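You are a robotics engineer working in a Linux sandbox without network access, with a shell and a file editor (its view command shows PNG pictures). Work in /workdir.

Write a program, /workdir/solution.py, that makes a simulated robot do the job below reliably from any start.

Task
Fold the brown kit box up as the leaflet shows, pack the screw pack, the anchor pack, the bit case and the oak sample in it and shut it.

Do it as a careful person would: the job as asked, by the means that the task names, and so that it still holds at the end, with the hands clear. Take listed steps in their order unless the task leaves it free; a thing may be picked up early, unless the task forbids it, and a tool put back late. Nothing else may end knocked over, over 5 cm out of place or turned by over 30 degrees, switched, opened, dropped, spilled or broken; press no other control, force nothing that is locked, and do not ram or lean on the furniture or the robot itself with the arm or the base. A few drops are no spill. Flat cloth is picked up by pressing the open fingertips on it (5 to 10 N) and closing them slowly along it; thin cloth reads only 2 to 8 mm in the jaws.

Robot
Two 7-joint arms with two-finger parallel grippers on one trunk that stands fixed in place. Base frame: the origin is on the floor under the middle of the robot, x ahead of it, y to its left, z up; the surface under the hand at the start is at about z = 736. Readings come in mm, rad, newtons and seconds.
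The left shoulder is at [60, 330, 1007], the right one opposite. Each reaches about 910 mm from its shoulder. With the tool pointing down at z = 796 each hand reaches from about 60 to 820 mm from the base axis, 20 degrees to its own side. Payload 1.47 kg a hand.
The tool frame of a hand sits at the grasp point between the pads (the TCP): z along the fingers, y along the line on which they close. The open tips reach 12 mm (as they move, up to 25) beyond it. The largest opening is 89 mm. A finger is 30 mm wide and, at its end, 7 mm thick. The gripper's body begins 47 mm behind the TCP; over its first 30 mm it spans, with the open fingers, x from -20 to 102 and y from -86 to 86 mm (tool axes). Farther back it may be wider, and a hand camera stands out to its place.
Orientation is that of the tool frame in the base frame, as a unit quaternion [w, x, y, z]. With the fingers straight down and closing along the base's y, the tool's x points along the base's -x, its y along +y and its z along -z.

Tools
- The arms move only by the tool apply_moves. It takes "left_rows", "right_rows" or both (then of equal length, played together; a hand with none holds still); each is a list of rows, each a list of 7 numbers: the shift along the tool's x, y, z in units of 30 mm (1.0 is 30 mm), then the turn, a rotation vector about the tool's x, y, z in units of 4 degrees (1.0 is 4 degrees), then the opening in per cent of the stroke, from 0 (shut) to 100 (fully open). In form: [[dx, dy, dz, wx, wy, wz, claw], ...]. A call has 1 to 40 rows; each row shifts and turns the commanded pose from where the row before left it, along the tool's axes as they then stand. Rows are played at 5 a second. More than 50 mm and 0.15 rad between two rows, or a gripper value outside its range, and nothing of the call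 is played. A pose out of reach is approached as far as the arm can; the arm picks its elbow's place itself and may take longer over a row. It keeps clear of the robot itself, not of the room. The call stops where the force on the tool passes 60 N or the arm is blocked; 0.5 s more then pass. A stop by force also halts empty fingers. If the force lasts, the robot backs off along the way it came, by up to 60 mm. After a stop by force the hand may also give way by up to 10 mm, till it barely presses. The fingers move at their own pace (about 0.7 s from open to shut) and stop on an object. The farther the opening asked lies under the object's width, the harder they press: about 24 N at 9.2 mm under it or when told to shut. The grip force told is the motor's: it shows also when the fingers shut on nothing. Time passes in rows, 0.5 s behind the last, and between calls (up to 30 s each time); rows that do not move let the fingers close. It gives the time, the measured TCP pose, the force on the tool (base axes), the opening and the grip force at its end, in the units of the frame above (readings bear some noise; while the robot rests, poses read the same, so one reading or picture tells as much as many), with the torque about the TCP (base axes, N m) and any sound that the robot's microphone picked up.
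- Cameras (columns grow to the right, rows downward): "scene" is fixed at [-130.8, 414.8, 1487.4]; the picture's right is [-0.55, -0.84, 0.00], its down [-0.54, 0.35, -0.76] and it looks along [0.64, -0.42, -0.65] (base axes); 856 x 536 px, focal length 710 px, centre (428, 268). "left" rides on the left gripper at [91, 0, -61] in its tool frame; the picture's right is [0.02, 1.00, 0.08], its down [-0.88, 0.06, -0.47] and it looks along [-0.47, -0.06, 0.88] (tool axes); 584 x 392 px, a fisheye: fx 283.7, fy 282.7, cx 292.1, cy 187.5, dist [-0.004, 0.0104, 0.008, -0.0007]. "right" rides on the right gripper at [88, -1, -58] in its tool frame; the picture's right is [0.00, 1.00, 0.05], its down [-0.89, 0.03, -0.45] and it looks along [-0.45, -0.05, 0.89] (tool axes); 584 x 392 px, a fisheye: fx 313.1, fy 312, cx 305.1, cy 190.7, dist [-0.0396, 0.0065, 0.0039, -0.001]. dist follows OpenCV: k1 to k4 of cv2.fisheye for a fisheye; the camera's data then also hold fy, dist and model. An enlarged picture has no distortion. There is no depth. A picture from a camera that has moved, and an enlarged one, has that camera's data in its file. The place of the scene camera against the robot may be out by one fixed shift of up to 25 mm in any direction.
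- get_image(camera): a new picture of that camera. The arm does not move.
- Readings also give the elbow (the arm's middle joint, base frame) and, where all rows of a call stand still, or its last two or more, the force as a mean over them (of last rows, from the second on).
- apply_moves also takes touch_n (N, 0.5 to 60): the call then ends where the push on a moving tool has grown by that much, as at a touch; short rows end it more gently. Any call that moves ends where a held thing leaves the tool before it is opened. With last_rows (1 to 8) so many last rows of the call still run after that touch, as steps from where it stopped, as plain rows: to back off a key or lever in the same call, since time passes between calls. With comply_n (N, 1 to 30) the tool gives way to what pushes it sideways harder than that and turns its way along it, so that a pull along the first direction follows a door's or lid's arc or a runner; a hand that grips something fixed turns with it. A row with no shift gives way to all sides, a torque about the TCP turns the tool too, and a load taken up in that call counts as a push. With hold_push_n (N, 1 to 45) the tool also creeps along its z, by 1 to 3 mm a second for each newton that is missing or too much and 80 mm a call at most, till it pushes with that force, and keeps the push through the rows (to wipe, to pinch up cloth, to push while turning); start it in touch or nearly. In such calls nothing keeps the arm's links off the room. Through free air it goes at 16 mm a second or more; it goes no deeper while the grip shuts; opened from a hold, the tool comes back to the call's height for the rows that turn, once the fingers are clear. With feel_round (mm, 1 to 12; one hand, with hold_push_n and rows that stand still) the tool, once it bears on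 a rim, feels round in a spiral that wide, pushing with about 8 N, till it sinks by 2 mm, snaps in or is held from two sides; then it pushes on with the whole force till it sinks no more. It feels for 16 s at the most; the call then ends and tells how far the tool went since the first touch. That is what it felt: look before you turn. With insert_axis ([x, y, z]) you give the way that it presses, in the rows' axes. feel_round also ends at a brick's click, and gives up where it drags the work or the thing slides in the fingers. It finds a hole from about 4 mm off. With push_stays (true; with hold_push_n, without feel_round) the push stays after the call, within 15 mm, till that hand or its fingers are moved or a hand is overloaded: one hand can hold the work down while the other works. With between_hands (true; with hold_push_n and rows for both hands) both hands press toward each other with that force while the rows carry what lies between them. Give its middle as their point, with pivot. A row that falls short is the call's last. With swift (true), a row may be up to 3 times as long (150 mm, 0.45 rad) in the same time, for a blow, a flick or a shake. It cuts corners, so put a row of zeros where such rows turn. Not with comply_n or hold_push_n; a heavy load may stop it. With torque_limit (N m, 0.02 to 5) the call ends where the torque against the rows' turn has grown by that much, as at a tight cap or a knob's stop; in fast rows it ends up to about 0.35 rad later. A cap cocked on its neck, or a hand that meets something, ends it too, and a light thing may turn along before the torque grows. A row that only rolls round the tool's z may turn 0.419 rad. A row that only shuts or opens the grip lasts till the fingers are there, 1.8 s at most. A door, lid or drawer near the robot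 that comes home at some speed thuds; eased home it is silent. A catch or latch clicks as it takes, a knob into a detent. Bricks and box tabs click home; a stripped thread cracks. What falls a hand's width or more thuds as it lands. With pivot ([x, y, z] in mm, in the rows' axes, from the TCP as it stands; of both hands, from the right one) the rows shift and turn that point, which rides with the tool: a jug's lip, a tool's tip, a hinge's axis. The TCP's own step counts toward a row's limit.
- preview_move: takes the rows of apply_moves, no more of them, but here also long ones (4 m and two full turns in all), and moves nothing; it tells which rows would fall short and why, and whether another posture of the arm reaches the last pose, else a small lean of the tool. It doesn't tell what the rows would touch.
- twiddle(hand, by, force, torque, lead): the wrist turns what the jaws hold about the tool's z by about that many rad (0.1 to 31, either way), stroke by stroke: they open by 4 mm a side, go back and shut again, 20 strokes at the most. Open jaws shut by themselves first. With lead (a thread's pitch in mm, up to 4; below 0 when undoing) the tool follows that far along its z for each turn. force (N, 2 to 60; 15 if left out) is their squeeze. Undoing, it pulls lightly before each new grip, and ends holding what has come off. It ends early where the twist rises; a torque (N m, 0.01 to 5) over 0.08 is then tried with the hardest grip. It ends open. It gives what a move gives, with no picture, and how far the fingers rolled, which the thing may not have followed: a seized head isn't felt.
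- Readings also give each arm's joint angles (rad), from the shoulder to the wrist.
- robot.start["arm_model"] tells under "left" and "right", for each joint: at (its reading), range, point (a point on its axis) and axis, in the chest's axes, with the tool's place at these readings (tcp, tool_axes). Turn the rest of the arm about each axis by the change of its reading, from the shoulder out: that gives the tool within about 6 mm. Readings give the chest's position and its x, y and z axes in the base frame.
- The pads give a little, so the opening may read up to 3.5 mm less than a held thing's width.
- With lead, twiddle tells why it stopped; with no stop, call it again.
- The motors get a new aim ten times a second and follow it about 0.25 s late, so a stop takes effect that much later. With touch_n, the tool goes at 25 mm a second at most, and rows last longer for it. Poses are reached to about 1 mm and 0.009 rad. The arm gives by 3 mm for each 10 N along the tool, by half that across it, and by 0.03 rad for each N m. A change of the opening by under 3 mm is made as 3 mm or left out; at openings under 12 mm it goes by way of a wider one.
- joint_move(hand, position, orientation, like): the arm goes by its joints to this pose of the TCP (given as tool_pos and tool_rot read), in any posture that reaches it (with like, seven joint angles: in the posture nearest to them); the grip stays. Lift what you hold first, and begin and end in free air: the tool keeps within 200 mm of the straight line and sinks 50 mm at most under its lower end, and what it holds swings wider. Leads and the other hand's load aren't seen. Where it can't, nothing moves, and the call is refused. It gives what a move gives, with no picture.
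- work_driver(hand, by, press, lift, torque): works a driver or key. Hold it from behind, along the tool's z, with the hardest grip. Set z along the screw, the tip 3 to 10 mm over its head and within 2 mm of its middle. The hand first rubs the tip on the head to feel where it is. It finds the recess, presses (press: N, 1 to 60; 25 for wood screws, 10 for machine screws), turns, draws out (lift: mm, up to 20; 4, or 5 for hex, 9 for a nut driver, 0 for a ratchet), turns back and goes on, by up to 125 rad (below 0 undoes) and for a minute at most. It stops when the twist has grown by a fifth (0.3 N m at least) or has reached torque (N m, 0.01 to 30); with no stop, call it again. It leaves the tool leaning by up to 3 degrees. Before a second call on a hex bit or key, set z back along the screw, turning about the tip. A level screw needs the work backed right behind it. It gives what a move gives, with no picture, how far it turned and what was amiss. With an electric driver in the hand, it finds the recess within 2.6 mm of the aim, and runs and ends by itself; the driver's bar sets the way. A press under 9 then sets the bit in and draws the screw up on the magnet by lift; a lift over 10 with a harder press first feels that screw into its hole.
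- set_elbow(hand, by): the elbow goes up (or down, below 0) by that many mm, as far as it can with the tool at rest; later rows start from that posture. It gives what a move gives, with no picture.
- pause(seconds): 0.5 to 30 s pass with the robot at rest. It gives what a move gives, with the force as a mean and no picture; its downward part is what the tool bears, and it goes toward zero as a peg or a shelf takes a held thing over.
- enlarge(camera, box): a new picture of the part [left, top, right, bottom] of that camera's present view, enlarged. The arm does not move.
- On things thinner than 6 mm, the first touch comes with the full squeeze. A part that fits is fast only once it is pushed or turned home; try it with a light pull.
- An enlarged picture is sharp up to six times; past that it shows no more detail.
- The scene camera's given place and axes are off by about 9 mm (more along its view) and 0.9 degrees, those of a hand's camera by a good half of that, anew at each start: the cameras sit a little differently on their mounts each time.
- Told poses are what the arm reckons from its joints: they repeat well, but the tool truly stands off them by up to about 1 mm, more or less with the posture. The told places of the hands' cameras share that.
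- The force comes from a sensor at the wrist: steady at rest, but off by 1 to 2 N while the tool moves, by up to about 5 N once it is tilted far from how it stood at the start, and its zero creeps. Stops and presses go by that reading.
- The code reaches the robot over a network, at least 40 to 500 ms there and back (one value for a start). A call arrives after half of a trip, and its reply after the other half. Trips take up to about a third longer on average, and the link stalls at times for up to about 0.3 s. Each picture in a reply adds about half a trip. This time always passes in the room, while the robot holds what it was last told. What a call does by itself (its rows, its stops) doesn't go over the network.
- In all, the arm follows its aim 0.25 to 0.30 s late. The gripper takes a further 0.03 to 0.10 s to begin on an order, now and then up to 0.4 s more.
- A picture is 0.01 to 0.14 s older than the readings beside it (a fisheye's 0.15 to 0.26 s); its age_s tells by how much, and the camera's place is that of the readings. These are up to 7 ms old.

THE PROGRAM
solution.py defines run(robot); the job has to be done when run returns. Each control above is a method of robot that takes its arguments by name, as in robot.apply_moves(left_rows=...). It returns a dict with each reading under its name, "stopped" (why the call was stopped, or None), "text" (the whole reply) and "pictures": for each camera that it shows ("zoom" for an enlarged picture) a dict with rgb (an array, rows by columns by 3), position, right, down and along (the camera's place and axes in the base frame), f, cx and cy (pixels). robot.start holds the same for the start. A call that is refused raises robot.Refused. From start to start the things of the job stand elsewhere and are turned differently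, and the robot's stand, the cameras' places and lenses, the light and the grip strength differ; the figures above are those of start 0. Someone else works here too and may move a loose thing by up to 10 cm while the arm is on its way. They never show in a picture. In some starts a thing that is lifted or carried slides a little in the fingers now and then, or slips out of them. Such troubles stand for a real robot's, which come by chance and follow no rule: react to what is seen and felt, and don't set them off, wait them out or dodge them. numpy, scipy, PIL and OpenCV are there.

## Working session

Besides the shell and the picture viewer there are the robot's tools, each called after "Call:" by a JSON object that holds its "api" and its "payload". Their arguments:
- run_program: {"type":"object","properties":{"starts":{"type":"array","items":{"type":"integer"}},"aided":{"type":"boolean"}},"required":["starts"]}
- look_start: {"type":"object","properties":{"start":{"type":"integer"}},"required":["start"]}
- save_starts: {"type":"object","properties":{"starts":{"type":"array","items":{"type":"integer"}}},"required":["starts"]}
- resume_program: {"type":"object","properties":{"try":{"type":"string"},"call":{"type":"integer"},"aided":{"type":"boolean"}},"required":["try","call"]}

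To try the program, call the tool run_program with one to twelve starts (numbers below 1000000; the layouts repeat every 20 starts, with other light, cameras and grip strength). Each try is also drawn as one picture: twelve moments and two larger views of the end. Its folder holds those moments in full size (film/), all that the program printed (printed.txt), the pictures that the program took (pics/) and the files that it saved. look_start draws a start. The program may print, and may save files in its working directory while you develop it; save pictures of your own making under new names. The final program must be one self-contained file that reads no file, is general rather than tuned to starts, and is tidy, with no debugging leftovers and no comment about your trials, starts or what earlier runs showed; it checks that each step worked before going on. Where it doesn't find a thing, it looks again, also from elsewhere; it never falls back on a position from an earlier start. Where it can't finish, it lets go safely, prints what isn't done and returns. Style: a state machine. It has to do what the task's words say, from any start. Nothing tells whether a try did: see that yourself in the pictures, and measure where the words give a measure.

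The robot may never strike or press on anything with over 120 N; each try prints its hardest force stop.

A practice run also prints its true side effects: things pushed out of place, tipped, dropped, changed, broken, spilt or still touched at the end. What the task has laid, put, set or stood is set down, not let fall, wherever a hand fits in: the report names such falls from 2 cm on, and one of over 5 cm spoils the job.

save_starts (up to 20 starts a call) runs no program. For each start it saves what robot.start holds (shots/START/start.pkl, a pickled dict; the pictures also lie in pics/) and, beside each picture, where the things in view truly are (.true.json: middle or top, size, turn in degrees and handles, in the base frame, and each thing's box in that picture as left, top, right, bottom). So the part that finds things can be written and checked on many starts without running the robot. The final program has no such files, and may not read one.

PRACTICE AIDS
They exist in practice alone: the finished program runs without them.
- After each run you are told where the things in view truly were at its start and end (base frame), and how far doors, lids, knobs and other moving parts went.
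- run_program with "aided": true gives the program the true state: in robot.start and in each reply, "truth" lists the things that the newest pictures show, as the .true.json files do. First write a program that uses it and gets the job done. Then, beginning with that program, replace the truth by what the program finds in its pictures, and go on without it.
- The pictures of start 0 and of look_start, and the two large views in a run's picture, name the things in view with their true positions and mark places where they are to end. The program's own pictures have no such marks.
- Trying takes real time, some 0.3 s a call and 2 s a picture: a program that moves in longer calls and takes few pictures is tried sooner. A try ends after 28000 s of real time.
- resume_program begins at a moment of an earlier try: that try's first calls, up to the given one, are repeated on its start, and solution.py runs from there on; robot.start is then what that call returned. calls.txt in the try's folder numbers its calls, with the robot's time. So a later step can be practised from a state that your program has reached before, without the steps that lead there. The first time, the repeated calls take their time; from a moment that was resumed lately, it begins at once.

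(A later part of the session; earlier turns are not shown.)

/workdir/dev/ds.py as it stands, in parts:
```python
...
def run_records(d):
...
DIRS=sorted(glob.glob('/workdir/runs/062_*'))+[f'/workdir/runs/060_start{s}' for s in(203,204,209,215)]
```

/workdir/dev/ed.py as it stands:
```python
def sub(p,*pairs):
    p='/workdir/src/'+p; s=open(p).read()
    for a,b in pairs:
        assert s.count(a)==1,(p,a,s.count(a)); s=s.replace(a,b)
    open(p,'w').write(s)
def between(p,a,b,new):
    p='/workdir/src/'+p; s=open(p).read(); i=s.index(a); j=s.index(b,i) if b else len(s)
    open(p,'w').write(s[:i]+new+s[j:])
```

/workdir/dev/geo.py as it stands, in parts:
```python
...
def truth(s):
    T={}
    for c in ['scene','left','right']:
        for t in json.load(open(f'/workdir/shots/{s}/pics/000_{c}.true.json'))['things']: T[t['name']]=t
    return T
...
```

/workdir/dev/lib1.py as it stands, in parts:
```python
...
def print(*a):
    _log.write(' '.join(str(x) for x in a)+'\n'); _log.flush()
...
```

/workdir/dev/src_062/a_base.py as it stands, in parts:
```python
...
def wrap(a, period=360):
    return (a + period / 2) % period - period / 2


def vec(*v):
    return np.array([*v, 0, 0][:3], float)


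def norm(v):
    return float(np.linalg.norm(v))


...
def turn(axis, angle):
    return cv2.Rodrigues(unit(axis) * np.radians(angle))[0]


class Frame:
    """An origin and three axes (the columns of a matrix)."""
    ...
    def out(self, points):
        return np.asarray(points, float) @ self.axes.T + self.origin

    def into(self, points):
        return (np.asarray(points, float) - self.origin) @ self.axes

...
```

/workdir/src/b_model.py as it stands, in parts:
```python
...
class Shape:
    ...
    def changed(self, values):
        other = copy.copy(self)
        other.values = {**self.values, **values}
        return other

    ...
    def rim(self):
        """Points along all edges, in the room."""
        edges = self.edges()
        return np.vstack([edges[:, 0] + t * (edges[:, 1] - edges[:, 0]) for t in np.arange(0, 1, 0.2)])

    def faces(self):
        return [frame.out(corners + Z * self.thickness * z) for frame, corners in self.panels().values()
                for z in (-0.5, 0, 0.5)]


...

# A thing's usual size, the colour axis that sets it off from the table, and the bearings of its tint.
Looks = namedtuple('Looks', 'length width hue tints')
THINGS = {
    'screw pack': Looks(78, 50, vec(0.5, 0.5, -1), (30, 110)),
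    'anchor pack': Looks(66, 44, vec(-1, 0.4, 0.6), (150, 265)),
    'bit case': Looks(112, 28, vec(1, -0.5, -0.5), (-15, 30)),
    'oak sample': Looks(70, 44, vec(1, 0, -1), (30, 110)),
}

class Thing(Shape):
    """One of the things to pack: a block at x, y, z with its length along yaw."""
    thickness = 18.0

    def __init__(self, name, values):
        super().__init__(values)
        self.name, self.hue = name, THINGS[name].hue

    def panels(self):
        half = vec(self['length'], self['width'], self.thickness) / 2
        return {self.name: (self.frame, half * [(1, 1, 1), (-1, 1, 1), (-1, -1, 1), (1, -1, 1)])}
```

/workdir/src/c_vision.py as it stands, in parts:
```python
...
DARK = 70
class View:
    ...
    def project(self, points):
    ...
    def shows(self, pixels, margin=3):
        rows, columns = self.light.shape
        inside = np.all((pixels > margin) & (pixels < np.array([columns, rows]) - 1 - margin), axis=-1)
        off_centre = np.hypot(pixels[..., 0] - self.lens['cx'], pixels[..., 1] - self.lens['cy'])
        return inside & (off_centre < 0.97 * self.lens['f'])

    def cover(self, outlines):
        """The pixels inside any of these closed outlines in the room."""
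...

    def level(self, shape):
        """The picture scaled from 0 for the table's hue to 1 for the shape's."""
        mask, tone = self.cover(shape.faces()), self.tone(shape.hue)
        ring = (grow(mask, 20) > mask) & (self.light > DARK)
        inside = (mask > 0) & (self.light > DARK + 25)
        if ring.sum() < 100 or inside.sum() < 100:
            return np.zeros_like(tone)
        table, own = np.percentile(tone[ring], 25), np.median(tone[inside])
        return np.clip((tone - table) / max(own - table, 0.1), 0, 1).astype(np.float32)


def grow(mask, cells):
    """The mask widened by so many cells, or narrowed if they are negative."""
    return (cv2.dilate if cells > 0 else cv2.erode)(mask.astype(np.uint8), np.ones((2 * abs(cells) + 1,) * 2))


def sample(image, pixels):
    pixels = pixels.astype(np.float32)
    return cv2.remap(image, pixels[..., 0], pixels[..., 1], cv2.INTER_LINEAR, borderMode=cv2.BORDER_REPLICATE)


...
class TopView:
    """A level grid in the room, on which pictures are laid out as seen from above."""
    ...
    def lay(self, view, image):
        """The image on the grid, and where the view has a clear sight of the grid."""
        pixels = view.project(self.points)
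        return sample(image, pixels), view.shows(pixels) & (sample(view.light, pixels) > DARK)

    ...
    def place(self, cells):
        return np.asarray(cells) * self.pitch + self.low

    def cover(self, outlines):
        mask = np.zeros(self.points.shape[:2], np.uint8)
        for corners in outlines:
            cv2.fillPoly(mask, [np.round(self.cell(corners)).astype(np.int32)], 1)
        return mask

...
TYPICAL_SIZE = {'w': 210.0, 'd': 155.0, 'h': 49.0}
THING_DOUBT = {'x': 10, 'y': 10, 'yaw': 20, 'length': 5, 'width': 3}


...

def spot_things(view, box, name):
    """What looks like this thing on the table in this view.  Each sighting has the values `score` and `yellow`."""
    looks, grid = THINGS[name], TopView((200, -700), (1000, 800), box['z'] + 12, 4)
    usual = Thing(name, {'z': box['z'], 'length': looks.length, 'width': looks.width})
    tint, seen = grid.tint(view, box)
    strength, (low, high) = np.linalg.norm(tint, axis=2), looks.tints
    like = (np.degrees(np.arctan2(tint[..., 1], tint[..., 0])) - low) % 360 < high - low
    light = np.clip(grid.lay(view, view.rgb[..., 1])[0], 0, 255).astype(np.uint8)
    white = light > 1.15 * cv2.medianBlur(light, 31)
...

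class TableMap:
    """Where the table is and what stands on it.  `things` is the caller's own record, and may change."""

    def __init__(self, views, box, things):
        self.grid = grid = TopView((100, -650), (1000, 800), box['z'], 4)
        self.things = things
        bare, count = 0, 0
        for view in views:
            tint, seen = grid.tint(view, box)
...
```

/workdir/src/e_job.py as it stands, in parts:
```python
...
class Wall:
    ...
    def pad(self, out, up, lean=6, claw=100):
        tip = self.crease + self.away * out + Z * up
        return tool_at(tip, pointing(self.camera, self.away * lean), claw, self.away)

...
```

View /workdir/dev/v.png

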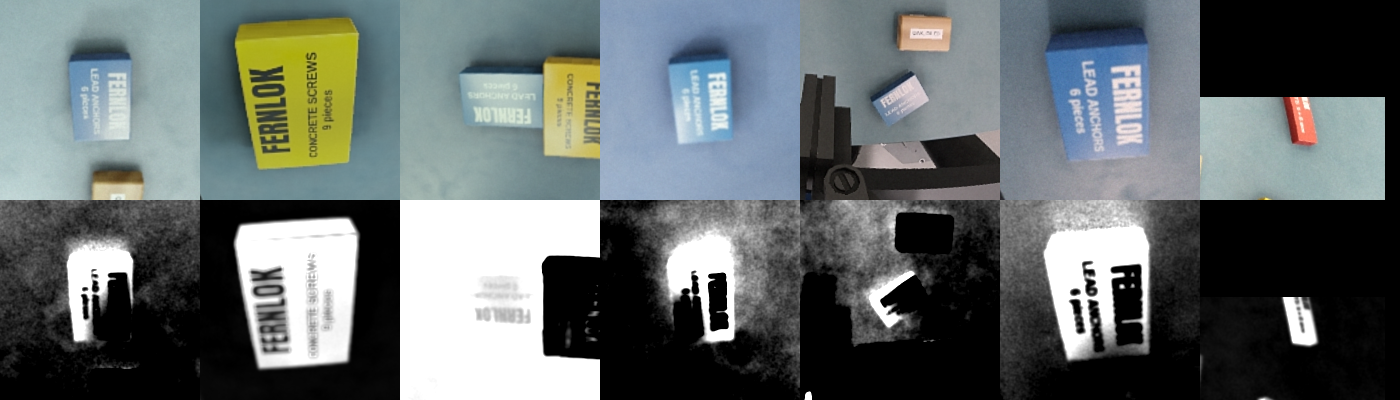

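```bash
cd /workdir && cat > dev/t9.py <<'E'
exec(open('/workdir/dev/ds.py').read())
tags=dict(a.split(':') for a in sys.argv[1:]); ims=[]
for d in DIRS:
    if not any(t[:3]==d[-3:] for t in tags): continue
    for r in run_records(d):
        if r.tag in tags:
            n=[k for k in THINGS if k[:3]==tags[r.tag]][0]; cur=r.truth[n]; v=r.view
            lg=cv2.GaussianBlur(v.log,(0,0),0.7)
            g=np.sqrt((cv2.Sobel(lg,-1,1,0)**2+cv2.Sobel(lg,-1,0,1)**2).sum(2))/8
            mask=v.cover(cur.faces()); ring=(grow(mask,20)>mask)&(v.light>DARK)
            noise=np.median(g[ring])
            ridge=g-cv2.morphologyEx(g,cv2.MORPH_OPEN,np.ones((7,7)))
            print(r.tag,noise,np.median(ridge[ring]),np.percentile(ridge[ring],(75,90)))
            k=int(0.15*np.sqrt(mask.sum()))
            s=ridge>max(0.02,5*np.median(ridge[ring]))
            K=cv2.getStructuringElement(cv2.MORPH_ELLIPSE,(2*k+1,)*2)
            L=cv2.morphologyEx(s.astype(np.uint8),cv2.MORPH_CLOSE,K)
            c=r.view.project(cur.faces()[2]).mean(0).astype(int)
            crop=lambda a: np.pad(a if a.ndim==3 else np.dstack([a]*3),((100,100),(100,100),(0,0)))[c[1]:c[1]+200,c[0]:c[0]+200]
            ims.append(np.vstack([crop(r.view.rgb),crop(np.clip(ridge*3000,0,255)),crop(L*155+s*100)]).astype(np.uint8))
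Image.fromarray(np.hstack([i for i in ims if i.shape==(600,200,3)])).save('/workdir/dev/v.png')
E
python3 dev/t9.py 211c410:anc 212c514:anc 202c378:anc 217c296:anc 210c284:anc 205c238:scr 209s1:bit 209s3:bit 209s5:bit
```

```text
202c378 0.015241476 0.0032561491 [0.01 0.01]
205c238 0.01796215 0.0017493742 [0.   0.01]
210c284 0.016632156 0.003125609 [0.01 0.03]
211c410 0.0140091535 0.0035240827 [0.01 0.02]
212c514 0.015989706 0.0048168837 [0.01 0.03]
217c296 0.015962947 0.00664081 [0.01 0.02]
numpy/_core/fromnumeric.py:3860: RuntimeWarning: Mean of empty slice.
  return _methods._mean(a, axis=axis, dtype=dtype,
numpy/_core/_methods.py:144: RuntimeWarning: invalid value encountered in divide
  ret = ret.dtype.type(ret / rcount)
Traceback (most recent call last):
  File "/workdir/dev/t9.py", line 13, in <module>
    print(r.tag,noise,np.median(ridge[ring]),np.percentile(ridge[ring],(75,90)))
                                             ~~~~~~~~~~~~~^^^^^^^^^^^^^^^^^^^^^
IndexError: index -1 is out of bounds for axis 0 with size 0
```

View /workdir/dev/v.png

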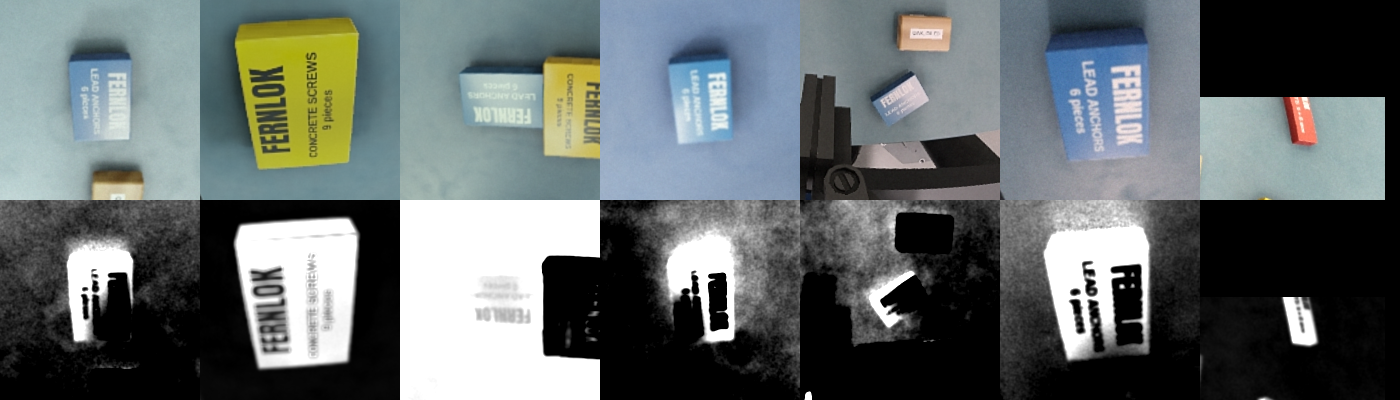

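```bash
cd /workdir && python3 dev/t9.py 211c410:anc 212c514:anc 202c378:anc 217c296:anc 210c284:anc 205c238:scr
```

```text
202c378 0.015241476 0.0032561491 [0.01 0.01]
205c238 0.01796215 0.0017493742 [0.   0.01]
210c284 0.016632156 0.003125609 [0.01 0.03]
211c410 0.0140091535 0.0035240827 [0.01 0.02]
212c514 0.015989706 0.0048168837 [0.01 0.03]
217c296 0.015962947 0.00664081 [0.01 0.02]
```

View /workdir/dev/v.png

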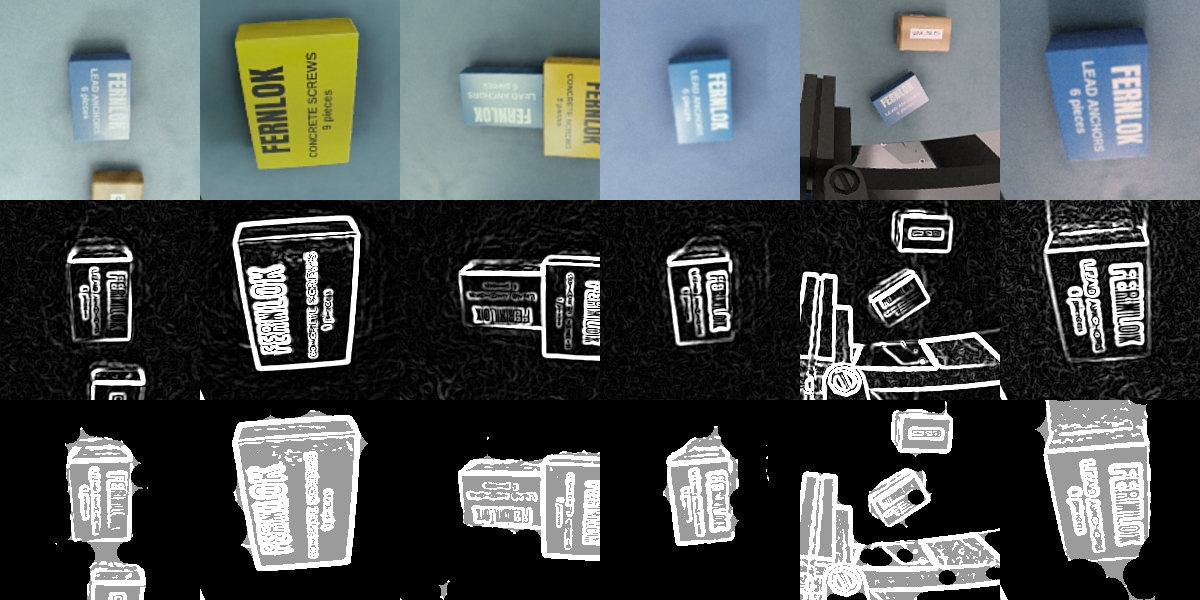

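```bash
cd /workdir && cat > /tmp/e.py <<'E'
exec(open('dev/ed.py').read())
between('src/c_vision.py','def spot_things(','class TableMap:','''def edge_pair(view, frame, size, span):
    """The two edges of a block's top that cross this frame's x about `size` apart: their middle, distance and clarity."""
    marks = np.arange(-size / 2 - 28, size / 2 + 29)
    pixels = view.project(frame.out(np.dstack(np.meshgrid(marks, np.arange(-span / 2, span / 2), Thing.thickness))))
    strip = cv2.blur(sample(view.log, pixels), (1, 3))
    steps = np.linalg.norm(np.gradient(strip, axis=1), axis=2) * view.shows(pixels)
    ridges = np.percentile(cv2.morphologyEx(steps, cv2.MORPH_TOPHAT, np.ones((1, 7))), 30, axis=0)
    clarity = ridges / (ridges + 0.015)
    # A side that faces the camera shows its foot as well.
    x, _, z = frame.into(view.frame.origin)
    feet = np.interp(marks + (x - marks) * Thing.thickness / z, marks, clarity)
    low, high = [clarity + 0.3 * np.minimum(feet, clarity) * (way * (x - marks) > 0) for way in (-1, 1)]
    scores = low[:, None] + high - 20 * ((marks - marks[:, None]) / size - 1) ** 2
    first, last = np.unravel_index(np.argmax(scores), scores.shape)
    return (marks[first] + marks[last]) / 2, marks[last] - marks[first], scores.max(), min(clarity[[first, last]])


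def fit_block(thing, view, turns):
    """The thing, shifted, sized and turned by one of these angles to the clearest edges near it."""
    length, width, _ = THINGS[thing.name]
    best = -np.inf, thing
    for yaw in thing['yaw'] + turns:
        frame = thing.changed({'yaw': yaw}).frame
        ends = edge_pair(view, frame, length, 0.7 * width)
        sides = edge_pair(view, frame * Frame(axes=turn(Z, 90)), width, 0.8 * length)
        middle, size, scores, clarity = zip(ends, sides)
        if sum(scores) > best[0]:
            values = *frame.out(vec(*middle))[:2], yaw, *size, min(clarity)
            best = sum(scores), thing.changed(dict(zip(('x', 'y', 'yaw', 'length', 'width', 'clarity'), values)))
    return best[1]


def spot_things(view, box, name):
    """What looks like this thing on the table in this view.  Each sighting has the values `clarity` and `yellow`."""
    length, width, (low, high) = THINGS[name]
    grid = TopView((200, -700), (1000, 800), box['z'] + 12, 4)
    usual = Thing(name, {'z': box['z'], 'length': length, 'width': width})
    tint, seen = grid.tint(view, box)
    strength = np.linalg.norm(tint, axis=2)
    like = (np.degrees(np.arctan2(tint[..., 1], tint[..., 0])) - low) % 360 < high - low
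    light = np.clip(grid.lay(view, view.rgb[..., 1])[0], 0, 255).astype(np.uint8)
    white = light > 1.15 * cv2.medianBlur(light, 31)
    own = seen * np.where(like, np.minimum(strength / 0.2, 1), -np.minimum(strength / 0.4, 1))
    own = np.where(seen & white & (strength < 0.45), np.maximum(own, 0.5), own).astype(np.float32)
    bare = (seen & (strength < 0.09) & ~white).astype(np.float32)

    around, yaws = TopView((-84, -84), (85, 85), 0, grid.pitch), range(0, 180, 10)
    scores = []
    for yaw in yaws:
        inside = around.cover(usual.changed({'yaw': yaw}).faces())
        ring = grow(inside, 5) - grow(inside, 1)
        filled, clear = cv2.filter2D(own, -1, inside / inside.sum()), cv2.filter2D(bare, -1, ring / ring.sum())
        scores.append((filled + clear / 3) * (filled > 0.3) * (clear > 0.35))
    scores, found = np.array(scores), []
    for _ in range(4):
        index, row, column = np.unravel_index(np.argmax(scores), scores.shape)
        if scores[index, row, column] <= 0:
            break
        thing = usual.changed({**dict(zip('xy', grid.place((column, row)))), 'yaw': yaws[index]})
        scores *= 1 - grow(grid.cover(thing.faces()), 3)
        for turns in (np.arange(-90, 90, 3), np.arange(-3, 4)):
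            thing = fit_block(thing, view, turns)
        colours = view.rgb[(grow(view.cover(thing.faces()), -1) > 0) & (view.light > DARK)]
        if thing['clarity'] > CLEAR and len(colours) > 100 and own[grid.cover(thing.faces()) > 0].mean() > 0.25:
            red, green, blue = colours[np.argsort(colours[:, 2] / (colours[:, 0] + 12))[:len(colours) // 4]].mean(axis=0)
            found.append(thing.changed({'yellow': (green - blue) / max(red - blue, 1)}))
    return found


''')
sub('src/c_vision.py',("THING_DOUBT = {'x': 10, 'y': 10, 'yaw': 20, 'length': 5, 'width': 3}\n","CLEAR = 0.15\n"))
between('src/b_model.py',"# A thing's usual size",'class Thing(','''# Each thing's usual length and width, and the bearings between which its tint lies.
THINGS = {
    'screw pack': (78, 50, (30, 110)),
    'anchor pack': (66, 44, (150, 265)),
    'bit case': (112, 28, (-15, 30)),
    'oak sample': (70, 44, (30, 110)),
}


''')
sub('src/b_model.py',("self.name, self.hue = name, THINGS[name].hue","self.name = name"))
E
cat dev/ed.py; python3 /tmp/e.py; cat > dev/t6.py <<'E'
exec(open('/workdir/dev/ds.py').read())
from multiprocessing import Pool
cv2.setNumThreads(0)
def one(d):
    R=run_records(d); miss=[];false=[];ok=Counter();err=[];sv=Counter()
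    for r in R:
        v=r.view
        for n in THINGS:
            T=[t for k,t in r.truth.items() if THINGS[k][2]==THINGS[n][2]]; F=spot_things(v,r.box,n)
            for f in F:
                if all(norm(f.frame.origin-t.frame.origin)>12 or abs(wrap(f['yaw']-t['yaw'],180))>10 for t in T): false.append(f"{r.tag[3:]}:{n[:3]}({f['x']:.0f},{f['y']:.0f})d{min([norm(f.frame.origin-t.frame.origin) for t in T]+[999]):.0f}c{f['clarity']:.2f}")
            for t in T:
                if t.name!=n: continue
                m=[f for f in F if norm(f.frame.origin-t.frame.origin)<12 and abs(wrap(f['yaw']-t['yaw'],180))<10]; c=v.cover(t.faces())>0
                if m:
                    ok[r.kind]+=1; sv[t.name[:3]]+=r.kind=='survey'; f=m[0]
                    err.append((r.tag,r.kind,n,*t.frame.into(f.frame.origin)[:2],wrap(f['yaw']-t['yaw'],180),f['length']-t['length'],f['width']-t['width'],f['clarity'],f['yellow'],f['length'],f['width']))
                elif v.shows(v.project(t.rim()),8).all() and norm((t.frame.origin-v.frame.origin)[:2])<(v.frame.origin[2]-t['z']) and (v.light[c]>DARK).mean()>.9 and not v.cover(r.box.faces())[c].any(): miss.append(f'{r.tag[3:]}{r.kind[0]}:{t.name[:3]}')
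    return f"{d[-3:]} ok{sum(ok.values())} sv{[sv[n[:3]] for n in THINGS]} MISS {' '.join(miss)} FALSE {' '.join(false)}",err
E=[]
for l,e in Pool(2).imap(one,[d for d in DIRS if len(sys.argv)<2 or d[-3:] in sys.argv]): print(l[:380]); E+=e
pickle.dump(E,open('/workdir/dev/t6.pkl','wb'))
for k in ('survey','near','close'):
    for n in THINGS:
        a=np.array([e[3:] for e in E if e[1]==k and e[2]==n])
        if len(a): print(k,n[:3],len(a),'rms',np.sqrt((a[:,:5]**2).mean(0)),'max',abs(a[:,:5]).max(0),'clar',np.percentile(a[:,5],(0,10,50)))
E
time OMP_NUM_THREADS=1 python3 dev/t6.py
```

```text
def sub(p,*pairs):
    p='/workdir/src/'+p; s=open(p).read()
    for a,b in pairs:
        assert s.count(a)==1,(p,a,s.count(a)); s=s.replace(a,b)
    open(p,'w').write(s)
def between(p,a,b,new):
    p='/workdir/src/'+p; s=open(p).read(); i=s.index(a); j=s.index(b,i) if b else len(s)
    open(p,'w').write(s[:i]+new+s[j:])Traceback (most recent call last):
  File "/tmp/e.py", line 2, in <module>
    between('src/c_vision.py','def spot_things(','class TableMap:','''def edge_pair(view, frame, size, span):
    ~~~~~~~^^^^^^^^^^^^^^^^^^^^^^^^^^^^^^^^^^^^^^^^^^^^^^^^^^^^^^^^^^^^^^^^^^^^^^^^^^^^^^^^^^^^^^^^^^^^^^^^^^
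        """The two edges of a block's top that cross this frame's x about `size` apart: their middle, distance and clarity."""
        ^^^^^^^^^^^^^^^^^^^^^^^^^^^^^^^^^^^^^^^^^^^^^^^^^^^^^^^^^^^^^^^^^^^^^^^^^^^^^^^^^^^^^^^^^^^^^^^^^^^^^^^^^^^^^^^^^^^^^^
    ...<66 lines>...
    
    
    ''')
    ^^^^
  File "<string>", line 7, in between
FileNotFoundError: [Errno 2] No such file or directory: '/workdir/src/src/c_vision.py'
multiprocessing.pool.RemoteTraceback: 
"""
Traceback (most recent call last):
  File "/workdir/dev/t6.py", line 9, in one
    T=[t for k,t in r.truth.items() if THINGS[k][2]==THINGS[n][2]]; F=spot_things(v,r.box,n)
                                       ^^^^^^^^^^^^^^^^^^^^^^^^^^
ValueError: The truth value of an array with more than one element is ambiguous. Use a.any() or a.all()
"""

The above exception was the direct cause of the following exception:

Traceback (most recent call last):
  File "/workdir/dev/t6.py", line 21, in <module>
    for l,e in Pool(2).imap(one,[d for d in DIRS if len(sys.argv)<2 or d[-3:] in sys.argv]): print(l[:380]); E+=e
               ~~~~~~~~~~~~^^^^^^^^^^^^^^^^^^^^^^^^^^^^^^^^^^^^^^^^^^^^^^^^^^^^^^^^^^^^^^^^
ValueError: The truth value of an array with more than one element is ambiguous. Use a.any() or a.all()

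real	0m0.688s
user	0m0.903s
sys	0m0.133s
```

```bash
cd /workdir && sed -i "s#'src/#'#g" /tmp/e.py && python3 /tmp/e.py && time OMP_NUM_THREADS=1 python3 dev/t6.py
```

```text
201 ok23 sv[0, 1, 1, 1] MISS  FALSE s1:oak(798,355)d12c0.24 c352:anc(613,-402)d999c0.15 c352:oak(370,-400)d181c0.83 c268:bit(508,363)d47c0.66 c266:bit(488,387)d21c0.61 c251:bit(499,357)d43c0.29
202 ok15 sv[2, 1, 3, 1] MISS  FALSE c374:scr(418,-247)d668c0.16 c374:oak(428,-249)d669c0.16 c255:bit(450,-222)d21c0.19 c255:bit(441,-223)d24c0.17 c255:bit(453,-222)d21c0.41
205 ok14 sv[1, 1, 1, 1] MISS  FALSE s2:scr(404,271)d215c0.22 s2:oak(409,271)d211c0.26 c259:anc(428,425)d40c0.16 c259:bit(304,363)d836c0.19
206 ok14 sv[1, 2, 1, 2] MISS  FALSE c266:anc(496,352)d17c0.29 c242:bit(320,-298)d66c0.18
207 ok14 sv[1, 1, 0, 1] MISS  FALSE s0:anc(351,277)d645c0.81 c280:bit(672,-256)d37c0.21 c266:bit(739,-248)d43c0.20
208 ok20 sv[2, 1, 1, 2] MISS  FALSE s1:scr(817,-15)d385c0.64 s3:scr(445,288)d20c0.46 c322:scr(431,343)d182c0.19 c322:anc(311,269)d999c0.16 c322:oak(453,305)d139c0.18 c314:scr(803,-19)d338c0.34 c257:bit(629,-299)d44c0.21 c251:anc(521,-306)d28c0.87 c251:bit(620,-366)d24c0.22 c232:anc(340,392)d782c0.22 c232:oak(440,339)d32c0.24 c230:anc(320,426)d820c0.24
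210 ok9 sv[1, 1, 2, 1] MISS  FALSE 
211 ok12 sv[1, 1, 1, 2] MISS  FALSE s2:anc(557,496)d22c0.19 s4:scr(671,133)d320c0.49 s4:bit(250,217)d560c0.47
212 ok12 sv[1, 2, 1, 2] MISS  FALSE s1:bit(638,-238)d34c0.55 s2:oak(400,337)d18c0.18 c515:scr(272,-358)d166c0.54
213 ok8 sv[1, 1, 1, 1] MISS  FALSE s3:bit(565,-312)d47c0.15 c400:bit(567,-287)d72c0.16 c400:oak(427,-256)d721c0.28
214 ok21 sv[2, 1, 2, 1] MISS  FALSE s5:anc(311,-36)d700c0.36 c348:scr(482,-164)d81c0.20 c347:scr(758,149)d446c0.43 c326:scr(545,-228)d20c0.25 c326:anc(359,-47)d691c0.16
217 ok13 sv[3, 0, 1, 1] MISS s2s:anc c339n:bit c334s:bit c321s:bit FALSE s2:scr(730,357)d177c0.16 s2:anc(370,503)d18c0.46 s2:anc(369,505)d15c0.48 s2:anc(435,518)d70c0.17 c361:anc(734,606)d999c0.15 c361:anc(617,618)d999c0.18 c359:anc(723,653)d999c0.16 c341:anc(353,-113)d999c0.16 c341:bit(399,-280)d143c0.55 c341:bit(398,-281)d143c0.55 c339:bit(396,-281)d143c0.88 c334:bit(399,-281
203 ok16 sv[0, 1, 1, 1] MISS c268n:oak FALSE s2:anc(515,408)d53c0.21 c292:scr(397,-356)d873c0.55 c270:scr(517,492)d18c0.68 c270:scr(517,493)d17c0.22 c270:bit(342,253)d730c0.53 c270:oak(520,486)d25c0.74 c270:oak(519,486)d25c0.60 c268:oak(517,497)d14c0.83
204 ok18 sv[1, 1, 2, 1] MISS  FALSE s1:oak(887,201)d18c0.20 c303:anc(832,342)d999c0.15 c257:anc(517,-336)d17c0.32 c235:scr(412,-342)d191c0.18 c235:oak(399,-398)d208c0.17 c235:oak(615,-328)d29c0.23
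209 ok17 sv[1, 2, 0, 3] MISS  FALSE s1:bit(400,-97)d446c0.18 s2:anc(504,330)d28c0.15 s2:oak(406,255)d276c0.18 s2:oak(681,283)d13c0.16 c307:bit(606,-295)d160c0.15 c301:scr(387,-250)d619c0.43 c301:oak(434,-250)d598c0.27 c301:oak(389,-268)d634c0.39 c300:scr(374,306)d305c0.21 c300:oak(658,320)d32c0.19 c279:anc(392,254)d109c0.25 c279:anc(498,290)d18c0.24 c256:oak(567,-340)d20c0.36
215 ok11 sv[1, 0, 1, 1] MISS  FALSE s2:anc(559,588)d17c0.60 c260:anc(420,-101)d999c0.17 c260:bit(309,-216)d47c0.16
survey scr 19 rms [1.73 1.57 1.05 1.17 2.37] max [3.59 3.34 3.   3.   5.  ] clar [0.2  0.66 0.84]
survey anc 17 rms [1.15 1.8  1.06 1.16 1.86] max [2.78 3.67 2.   2.   4.  ] clar [0.46 0.52 0.7 ]
survey bit 19 rms [1.88 1.56 1.05 2.28 1.08] max [4.63 4.26 2.   7.   2.  ] clar [0.35 0.68 0.8 ]
survey oak 22 rms [1.05 2.   1.35 1.17 0.88] max [2.37 4.71 3.   3.   2.  ] clar [0.15 0.43 0.82]
near scr 18 rms [1.08 1.17 0.96 1.18 1.56] max [2.86 2.24 3.08 2.   5.  ] clar [0.86 0.88 0.92]
near anc 15 rms [0.7  1.45 0.83 1.26 2.22] max [1.28 3.27 2.   3.   4.  ] clar [0.65 0.72 0.82]
near bit 17 rms [2.16 1.66 0.73 2.2  0.94] max [4.3  3.65 2.   4.   2.  ] clar [0.66 0.76 0.85]
near oak 19 rms [0.99 1.35 0.8  1.56 1.03] max [3.09 5.18 2.41 2.   4.  ] clar [0.56 0.63 0.87]
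close scr 15 rms [1.35 1.01 0.47 1.44 1.13] max [3.37 1.8  1.   2.   2.  ] clar [0.87 0.89 0.92]
close anc 12 rms [0.63 1.72 0.88 1.47 2.29] max [1.44 3.28 2.   2.   5.  ] clar [0.64 0.75 0.83]
close bit 12 rms [2.23 0.99 0.44 2.18 0.71] max [3.97 2.19 1.   4.   1.  ] clar [0.17 0.83 0.9 ]
close oak 13 rms [0.98 0.83 1.01 2.47 0.92] max [1.98 1.59 2.   3.   2.  ] clar [0.65 0.83 0.87]
real	3m56.262s
user	7m24.788s
sys	0m2.773s
```

```bash
cd /workdir && cat > dev/t7.py <<'E'
exec(open('/workdir/dev/ds.py').read())
tags=dict(a.split(':') for a in sys.argv[1:]); ims=[]
for d in DIRS:
    if not any(t[:3]==d[-3:] for t in tags): continue
    for r in run_records(d):
        if r.tag in tags:
            im=r.view.rgb.astype(np.uint8).copy(); n=[k for k in THINGS if k[:3]==tags[r.tag]][0]
            for f in spot_things(r.view,r.box,n):
                p=r.view.project(f.faces()[2]).astype(np.int32); cv2.polylines(im,[p],True,(0,255,0),1); cv2.putText(im,f"{f['clarity']:.2f}",tuple(int(v) for v in p.max(0)),0,0.5,(0,255,0),1)
            for n,t in r.truth.items():
                p=r.view.project(t.faces()[2]); c=p.mean(0)
                for q in p: cv2.circle(im,tuple(int(v) for v in q),2,(255,0,255),-1)
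            cv2.putText(im,r.tag+tags[r.tag],(5,20),0,0.6,(255,255,255),2); ims.append(cv2.resize(im,None,fx=.8,fy=.8,interpolation=cv2.INTER_AREA))
while len(ims)%3: ims.append(ims[0]*0)
Image.fromarray(np.vstack([np.hstack(ims[i:i+3]) for i in range(0,len(ims),3)])).save('/workdir/dev/v.png')
E
python3 dev/t7.py 201c352:oak 207s0:anc 208c251:anc 208s1:scr 212c515:scr 203c292:scr 211s4:bit 209c301:scr 201c268:bit
```

```text
(no output)
```

View /workdir/dev/v.png

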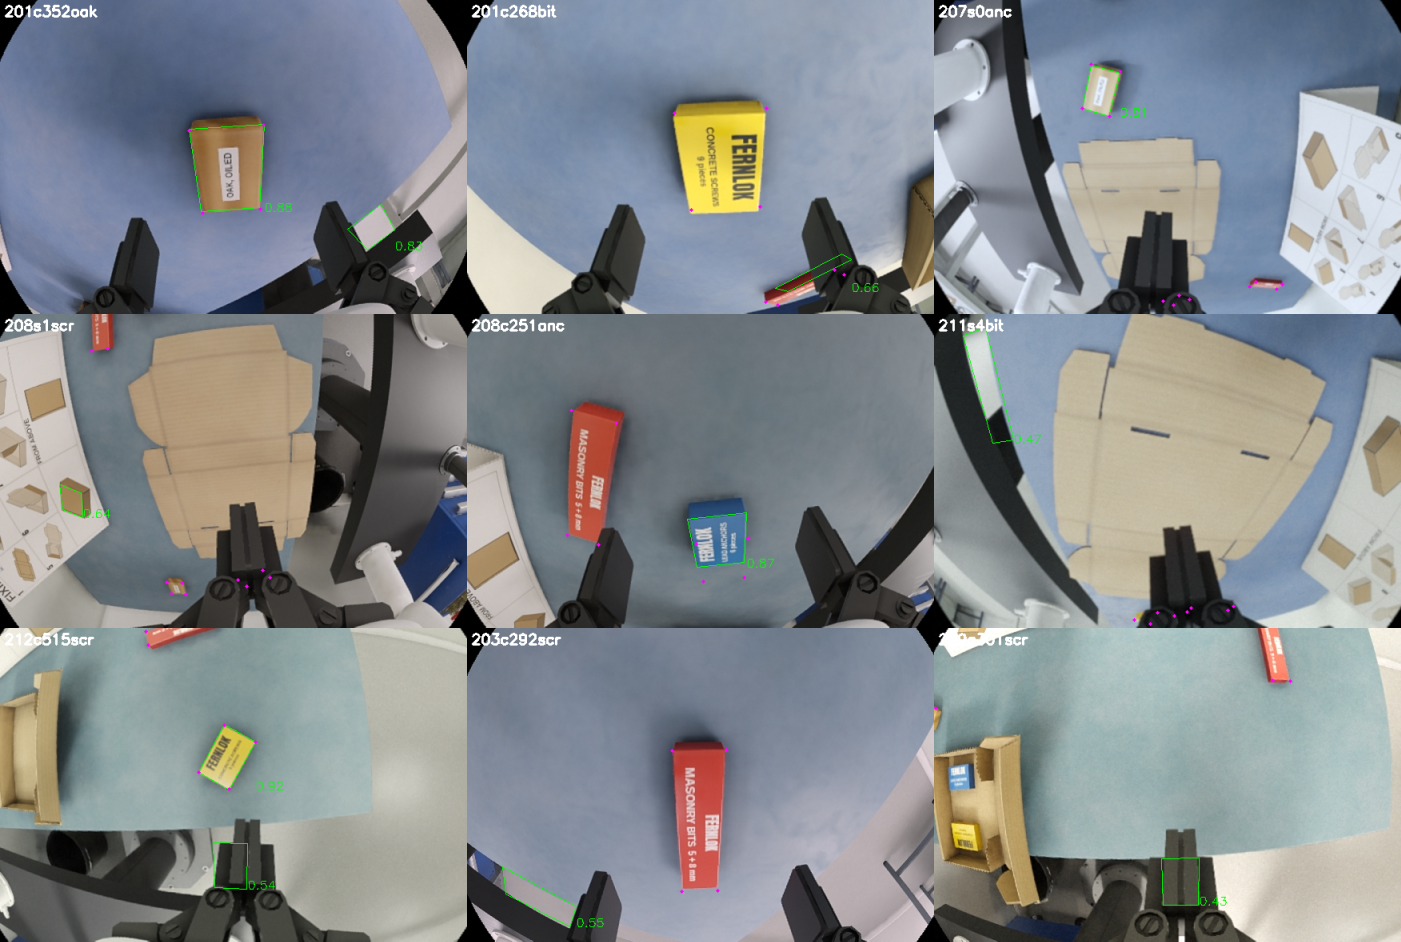

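```bash
cd /workdir && cat > /tmp/e.py <<'E'
exec(open('dev/ed.py').read())
between('b_model.py',"# Each thing's usual",'class Thing(','''# A thing's usual size and hue, and the bearings between which its tint lies against the table's.
Looks = namedtuple('Looks', 'length width hue tints')
THINGS = {
    'screw pack': Looks(78, 50, 54, (30, 110)),
    'anchor pack': Looks(66, 44, 210, (150, 265)),
    'bit case': Looks(112, 28, 3, (-15, 30)),
    'oak sample': Looks(70, 44, 35, (30, 110)),
}


''')
sub('c_vision.py',("np.arange(-span / 2, span / 2), Thing","np.arange(-span / 2, span / 2, 2), Thing"),
("strip = cv2.blur(sample(view.log, pixels), (1, 3))","strip = cv2.blur(sample(view.log, pixels), (1, 2))"),
("    length, width, _ = THINGS[thing.name]","    length, width = THINGS[thing.name][:2]"),
("`clarity` and `yellow`","`clarity` and `hue`"),
("    length, width, (low, high) = THINGS[name]","    length, width, hue, (low, high) = THINGS[name]"),
("(filled > 0.3) * (clear > 0.35)","(filled > 0.3) * (clear > 0.42)"),
)
between('c_vision.py',"        colours = view.rgb[(grow(view.cover(thing","class TableMap:",'''        inside = grid.cover(thing.faces())
        if thing['clarity'] > CLEAR and own[inside > 0].sum() > 0.25 * inside.sum() \\
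                and bare[grow(inside, 5) > grow(inside, 1)].mean() > 0.42:
            thing = thing.changed({'hue': view.hue_of(thing), 'ring': bare[grow(inside, 5) > grow(inside, 1)].mean(), 'own': own[inside > 0].mean(), 'seen': seen[inside > 0].mean()})
            found += [thing] * (abs(wrap(thing['hue'] - hue)) < 25)
    return found


''')
sub('c_vision.py',("    def level(self, shape):",'''    def hue_of(self, shape):
        """The hue angle of the most colourful quarter of what the shape covers."""
        colours = self.rgb[self.cover(shape.faces()[-1:]) > 0]
        vivid = colours[np.argsort(-np.ptp(colours, axis=1))[:len(colours) // 4 + 1]].mean(axis=0)
        return float(cv2.cvtColor(vivid[None, None], cv2.COLOR_RGB2HSV)[0, 0, 0])

    def level(self, shape):'''))
E
python3 /tmp/e.py; sed -i "s/THINGS\[k\]\[2\]==THINGS\[n\]\[2\]/THINGS[k].tints==THINGS[n].tints/; s/f\['yellow'\],f\['length'\],f\['width'\]/wrap(f['hue']),f['length'],f['width'],f['ring'],f['own'],f['seen']/; s/c{f\['clarity'\]:.2f}/c{f['clarity']:.2f}r{f['ring']:.1f}o{f['own']:.1f}s{f['seen']:.1f}/; s/np.percentile(a\[:,5\],(0,10,50)))/np.percentile(a[:,5],(0,10,50)),'hue',np.percentile(a[:,6],(0,10,50,90,100)).round(),'min',a[:,9:].min(0))/" dev/t6.py; time OMP_NUM_THREADS=1 python3 dev/t6.py
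```

```text
201 ok22 sv[0, 1, 1, 1] MISS  FALSE s1:scr(777,326)d29c0.17r0.7o1.0s1.0 s2:bit(481,352)d36c0.20r0.9o0.6s1.0 c352:anc(613,-401)d999c0.19r0.7o0.3s1.0 c313:anc(775,-381)d67c0.17r0.8o0.4s1.0 c266:bit(488,386)d21c0.29r0.5o0.6s0.9 c266:bit(492,374)d27c0.15r0.5o0.5s0.9
202 ok15 sv[2, 1, 3, 1] MISS  FALSE c255:scr(635,-285)d28c0.22r0.8o0.7s1.0 c255:bit(452,-222)d21c0.62r0.4o0.7s0.9 c255:bit(453,-222)d21c0.59r0.4o0.7s0.9 c255:bit(485,-218)d38c0.17r0.6o0.6s0.9 c255:oak(614,-281)d19c0.17r0.8o0.8s1.0
205 ok14 sv[1, 1, 1, 1] MISS  FALSE c238:scr(511,-385)d21c0.17r0.8o0.7s0.9 c238:bit(608,-354)d57c0.29r0.7o0.5s1.0
206 ok14 sv[1, 2, 1, 2] MISS  FALSE s2:anc(528,350)d49c0.20r0.7o0.3s1.0 c285:bit(398,-257)d22c0.18r0.9o0.8s1.0 c266:anc(520,374)d47c0.27r0.6o0.3s1.0 c266:anc(496,353)d17c0.29r0.9o0.6s1.0 c244:oak(452,-385)d21c0.30r0.8o0.7s1.0 c242:bit(320,-299)d67c0.22r0.7o0.6s1.0
207 ok14 sv[1, 1, 0, 1] MISS  FALSE s4:bit(780,-230)d34c0.15r0.5o0.7s1.0 c266:bit(759,-257)d21c0.18r0.9o0.8s1.0
208 ok20 sv[2, 1, 1, 2] MISS  FALSE s3:scr(445,289)d20c0.42r0.7o1.0s1.0 c322:oak(463,282)d116c0.23r0.8o0.4s0.8 c314:oak(431,-250)d472c0.17r0.5o0.7s0.8 c313:oak(434,373)d204c0.31r0.5o0.6s0.9 c275:bit(616,-405)d64c0.16r0.9o0.5s1.0 c257:anc(492,-231)d51c0.20r0.8o0.3s1.0 c257:bit(631,-271)d71c0.22r0.9o0.4s1.0 c257:bit(629,-300)d42c0.17r0.8o0.6s1.0 c251:anc(521,-306)d28c0.87r1.0o0.8
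210 ok9 sv[1, 1, 2, 1] MISS  FALSE 
211 ok12 sv[1, 1, 1, 2] MISS  FALSE s3:bit(463,-290)d14c0.21r0.9o0.8s1.0 c404:anc(575,475)d28c0.17r0.7o0.5s1.0 c311:bit(450,-289)d27c0.24r0.9o0.6s1.0
212 ok11 sv[1, 1, 1, 2] MISS s2s:anc FALSE s1:bit(639,-239)d33c0.50r0.6o0.8s0.9
213 ok8 sv[1, 1, 1, 1] MISS  FALSE s3:bit(565,-312)d47c0.16r0.6o0.7s0.9 c400:scr(449,-254)d718c0.22r0.6o0.4s0.9 c400:bit(567,-287)d72c0.15r0.9o0.5s1.0 c400:bit(554,-399)d41c0.24r0.9o0.7s1.0 c400:oak(427,-256)d721c0.33r0.5o0.7s0.9
214 ok21 sv[2, 1, 2, 1] MISS  FALSE s3:bit(634,-334)d68c0.19r0.9o0.4s1.0 c348:scr(481,-164)d82c0.30r0.5o0.4s0.8
217 ok13 sv[3, 0, 1, 1] MISS s2s:anc c339n:bit c334s:bit c321s:bit FALSE s2:anc(376,504)d20c0.57r0.7o0.7s1.0 s2:anc(369,505)d15c0.48r0.7o0.7s1.0 s2:anc(435,518)d70c0.16r0.8o0.3s1.0 c361:anc(644,592)d999c0.16r0.9o0.3s1.0 c341:bit(398,-280)d143c0.53r0.7o0.9s1.0 c341:bit(398,-281)d143c0.57r0.7o0.9s1.0 c339:bit(396,-281)d143c0.88r0.8o1.0s1.0 c339:bit(396,-281)d142c0.88r0.8o1.0s1.0 
203 ok16 sv[0, 1, 1, 1] MISS c268n:oak FALSE s0:anc(469,341)d28c0.15r0.7o0.5s1.0 s2:anc(514,408)d53c0.22r0.7o0.3s1.0 c310:anc(539,617)d999c0.20r0.5o0.5s1.0 c270:scr(517,492)d18c0.66r0.7o0.7s0.8 c270:scr(518,493)d18c0.16r0.7o0.6s0.8 c270:anc(523,403)d56c0.16r0.8o0.3s1.0 c270:oak(523,488)d24c0.80r0.6o0.6s0.9 c270:oak(520,486)d25c0.71r0.6o0.6s0.8 c268:oak(517,497)d14c0.83r0.9o0.9s
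204 ok18 sv[1, 1, 2, 1] MISS  FALSE s1:oak(888,201)d18c0.20r0.6o0.9s1.0 s3:oak(432,-188)d240c0.20r0.5o0.7s0.8 c317:anc(792,373)d999c0.19r1.0o0.3s1.0 c305:anc(825,269)d999c0.17r0.6o0.4s1.0 c305:anc(875,285)d999c0.19r0.8o0.4s1.0 c257:anc(513,-335)d14c0.30r0.9o0.6s1.0 c235:oak(617,-329)d30c0.28r0.7o0.5s1.0
209 ok17 sv[1, 2, 0, 3] MISS  FALSE s2:anc(492,323)d17c0.22r0.9o0.6s1.0 c301:scr(427,-250)d602c0.19r0.5o0.7s0.9 c301:oak(431,-250)d599c0.24r0.5o0.7s0.9 c256:oak(567,-341)d20c0.37r0.8o0.7s1.0 c254:oak(538,-331)d41c0.15r0.7o0.3s1.0
215 ok11 sv[1, 0, 1, 1] MISS  FALSE s2:anc(559,589)d16c0.60r0.7o0.8s1.0
survey scr 19 rms [1.58 1.58 1.03 1.56 2.37] max [3.59 3.34 2.   5.   5.  ] clar [0.24 0.65 0.84] hue [44. 45. 52. 56. 61.] min [0.7  0.79 0.87]
survey anc 16 rms [1.17 1.71 0.83 1.25 1.95] max [2.75 3.17 2.   2.   4.  ] clar [0.42 0.56 0.71] hue [-161. -158. -153. -149. -147.] min [0.75 0.67 0.99]
survey bit 19 rms [1.83 1.64 1.   2.36 1.05] max [4.13 4.27 2.   7.   2.  ] clar [0.36 0.71 0.81] hue [ 1.  3.  6. 10. 13.] min [0.5  0.84 0.87]
survey oak 22 rms [1.09 2.01 1.33 1.07 0.88] max [2.78 4.71 3.   2.   2.  ] clar [0.17 0.45 0.82] hue [28. 32. 38. 42. 49.] min [0.63 0.81 0.97]
near scr 18 rms [1.11 1.25 0.98 1.11 2.08] max [2.86 2.24 3.08 2.   5.  ] clar [0.87 0.88 0.92] hue [46. 47. 53. 58. 61.] min [0.86 0.91 0.97]
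near anc 15 rms [0.71 1.19 0.75 1.15 2.1 ] max [1.35 2.91 2.   2.   4.  ] clar [0.63 0.68 0.82] hue [-165. -157. -153. -149. -147.] min [0.74 0.45 0.97]
near bit 17 rms [2.16 1.56 0.77 2.33 0.94] max [4.8  3.64 2.   4.   2.  ] clar [0.7  0.77 0.86] hue [ 3.  4.  6. 10. 12.] min [0.71 0.85 0.94]
near oak 19 rms [0.97 1.41 0.79 1.57 0.92] max [3.09 5.31 2.41 2.   3.  ] clar [0.56 0.63 0.87] hue [30. 30. 36. 47. 50.] min [0.77 0.84 0.98]
close scr 15 rms [1.34 1.44 0.53 1.51 1.67] max [3.37 3.77 1.   2.   4.  ] clar [0.87 0.89 0.92] hue [47. 47. 53. 56. 61.] min [0.85 0.93 0.96]
close anc 12 rms [0.64 1.71 0.88 1.38 2.52] max [1.49 3.28 2.   2.   5.  ] clar [0.64 0.76 0.84] hue [-160. -156. -152. -148. -145.] min [0.7  0.45 0.98]
close bit 11 rms [2.33 1.   0.71 2.2  0.74] max [3.97 2.19 1.6  4.   1.  ] clar [0.82 0.88 0.9 ] hue [ 4.  4.  7.  9. 10.] min [0.65 0.84 0.97]
close oak 13 rms [1.   0.75 0.55 2.39 0.92] max [1.98 1.59 1.   3.   2.  ] clar [0.64 0.82 0.87] hue [30. 31. 35. 44. 47.] min [0.54 0.85 0.93]
real	3m27.814s
user	6m27.879s
sys	0m3.295s
```

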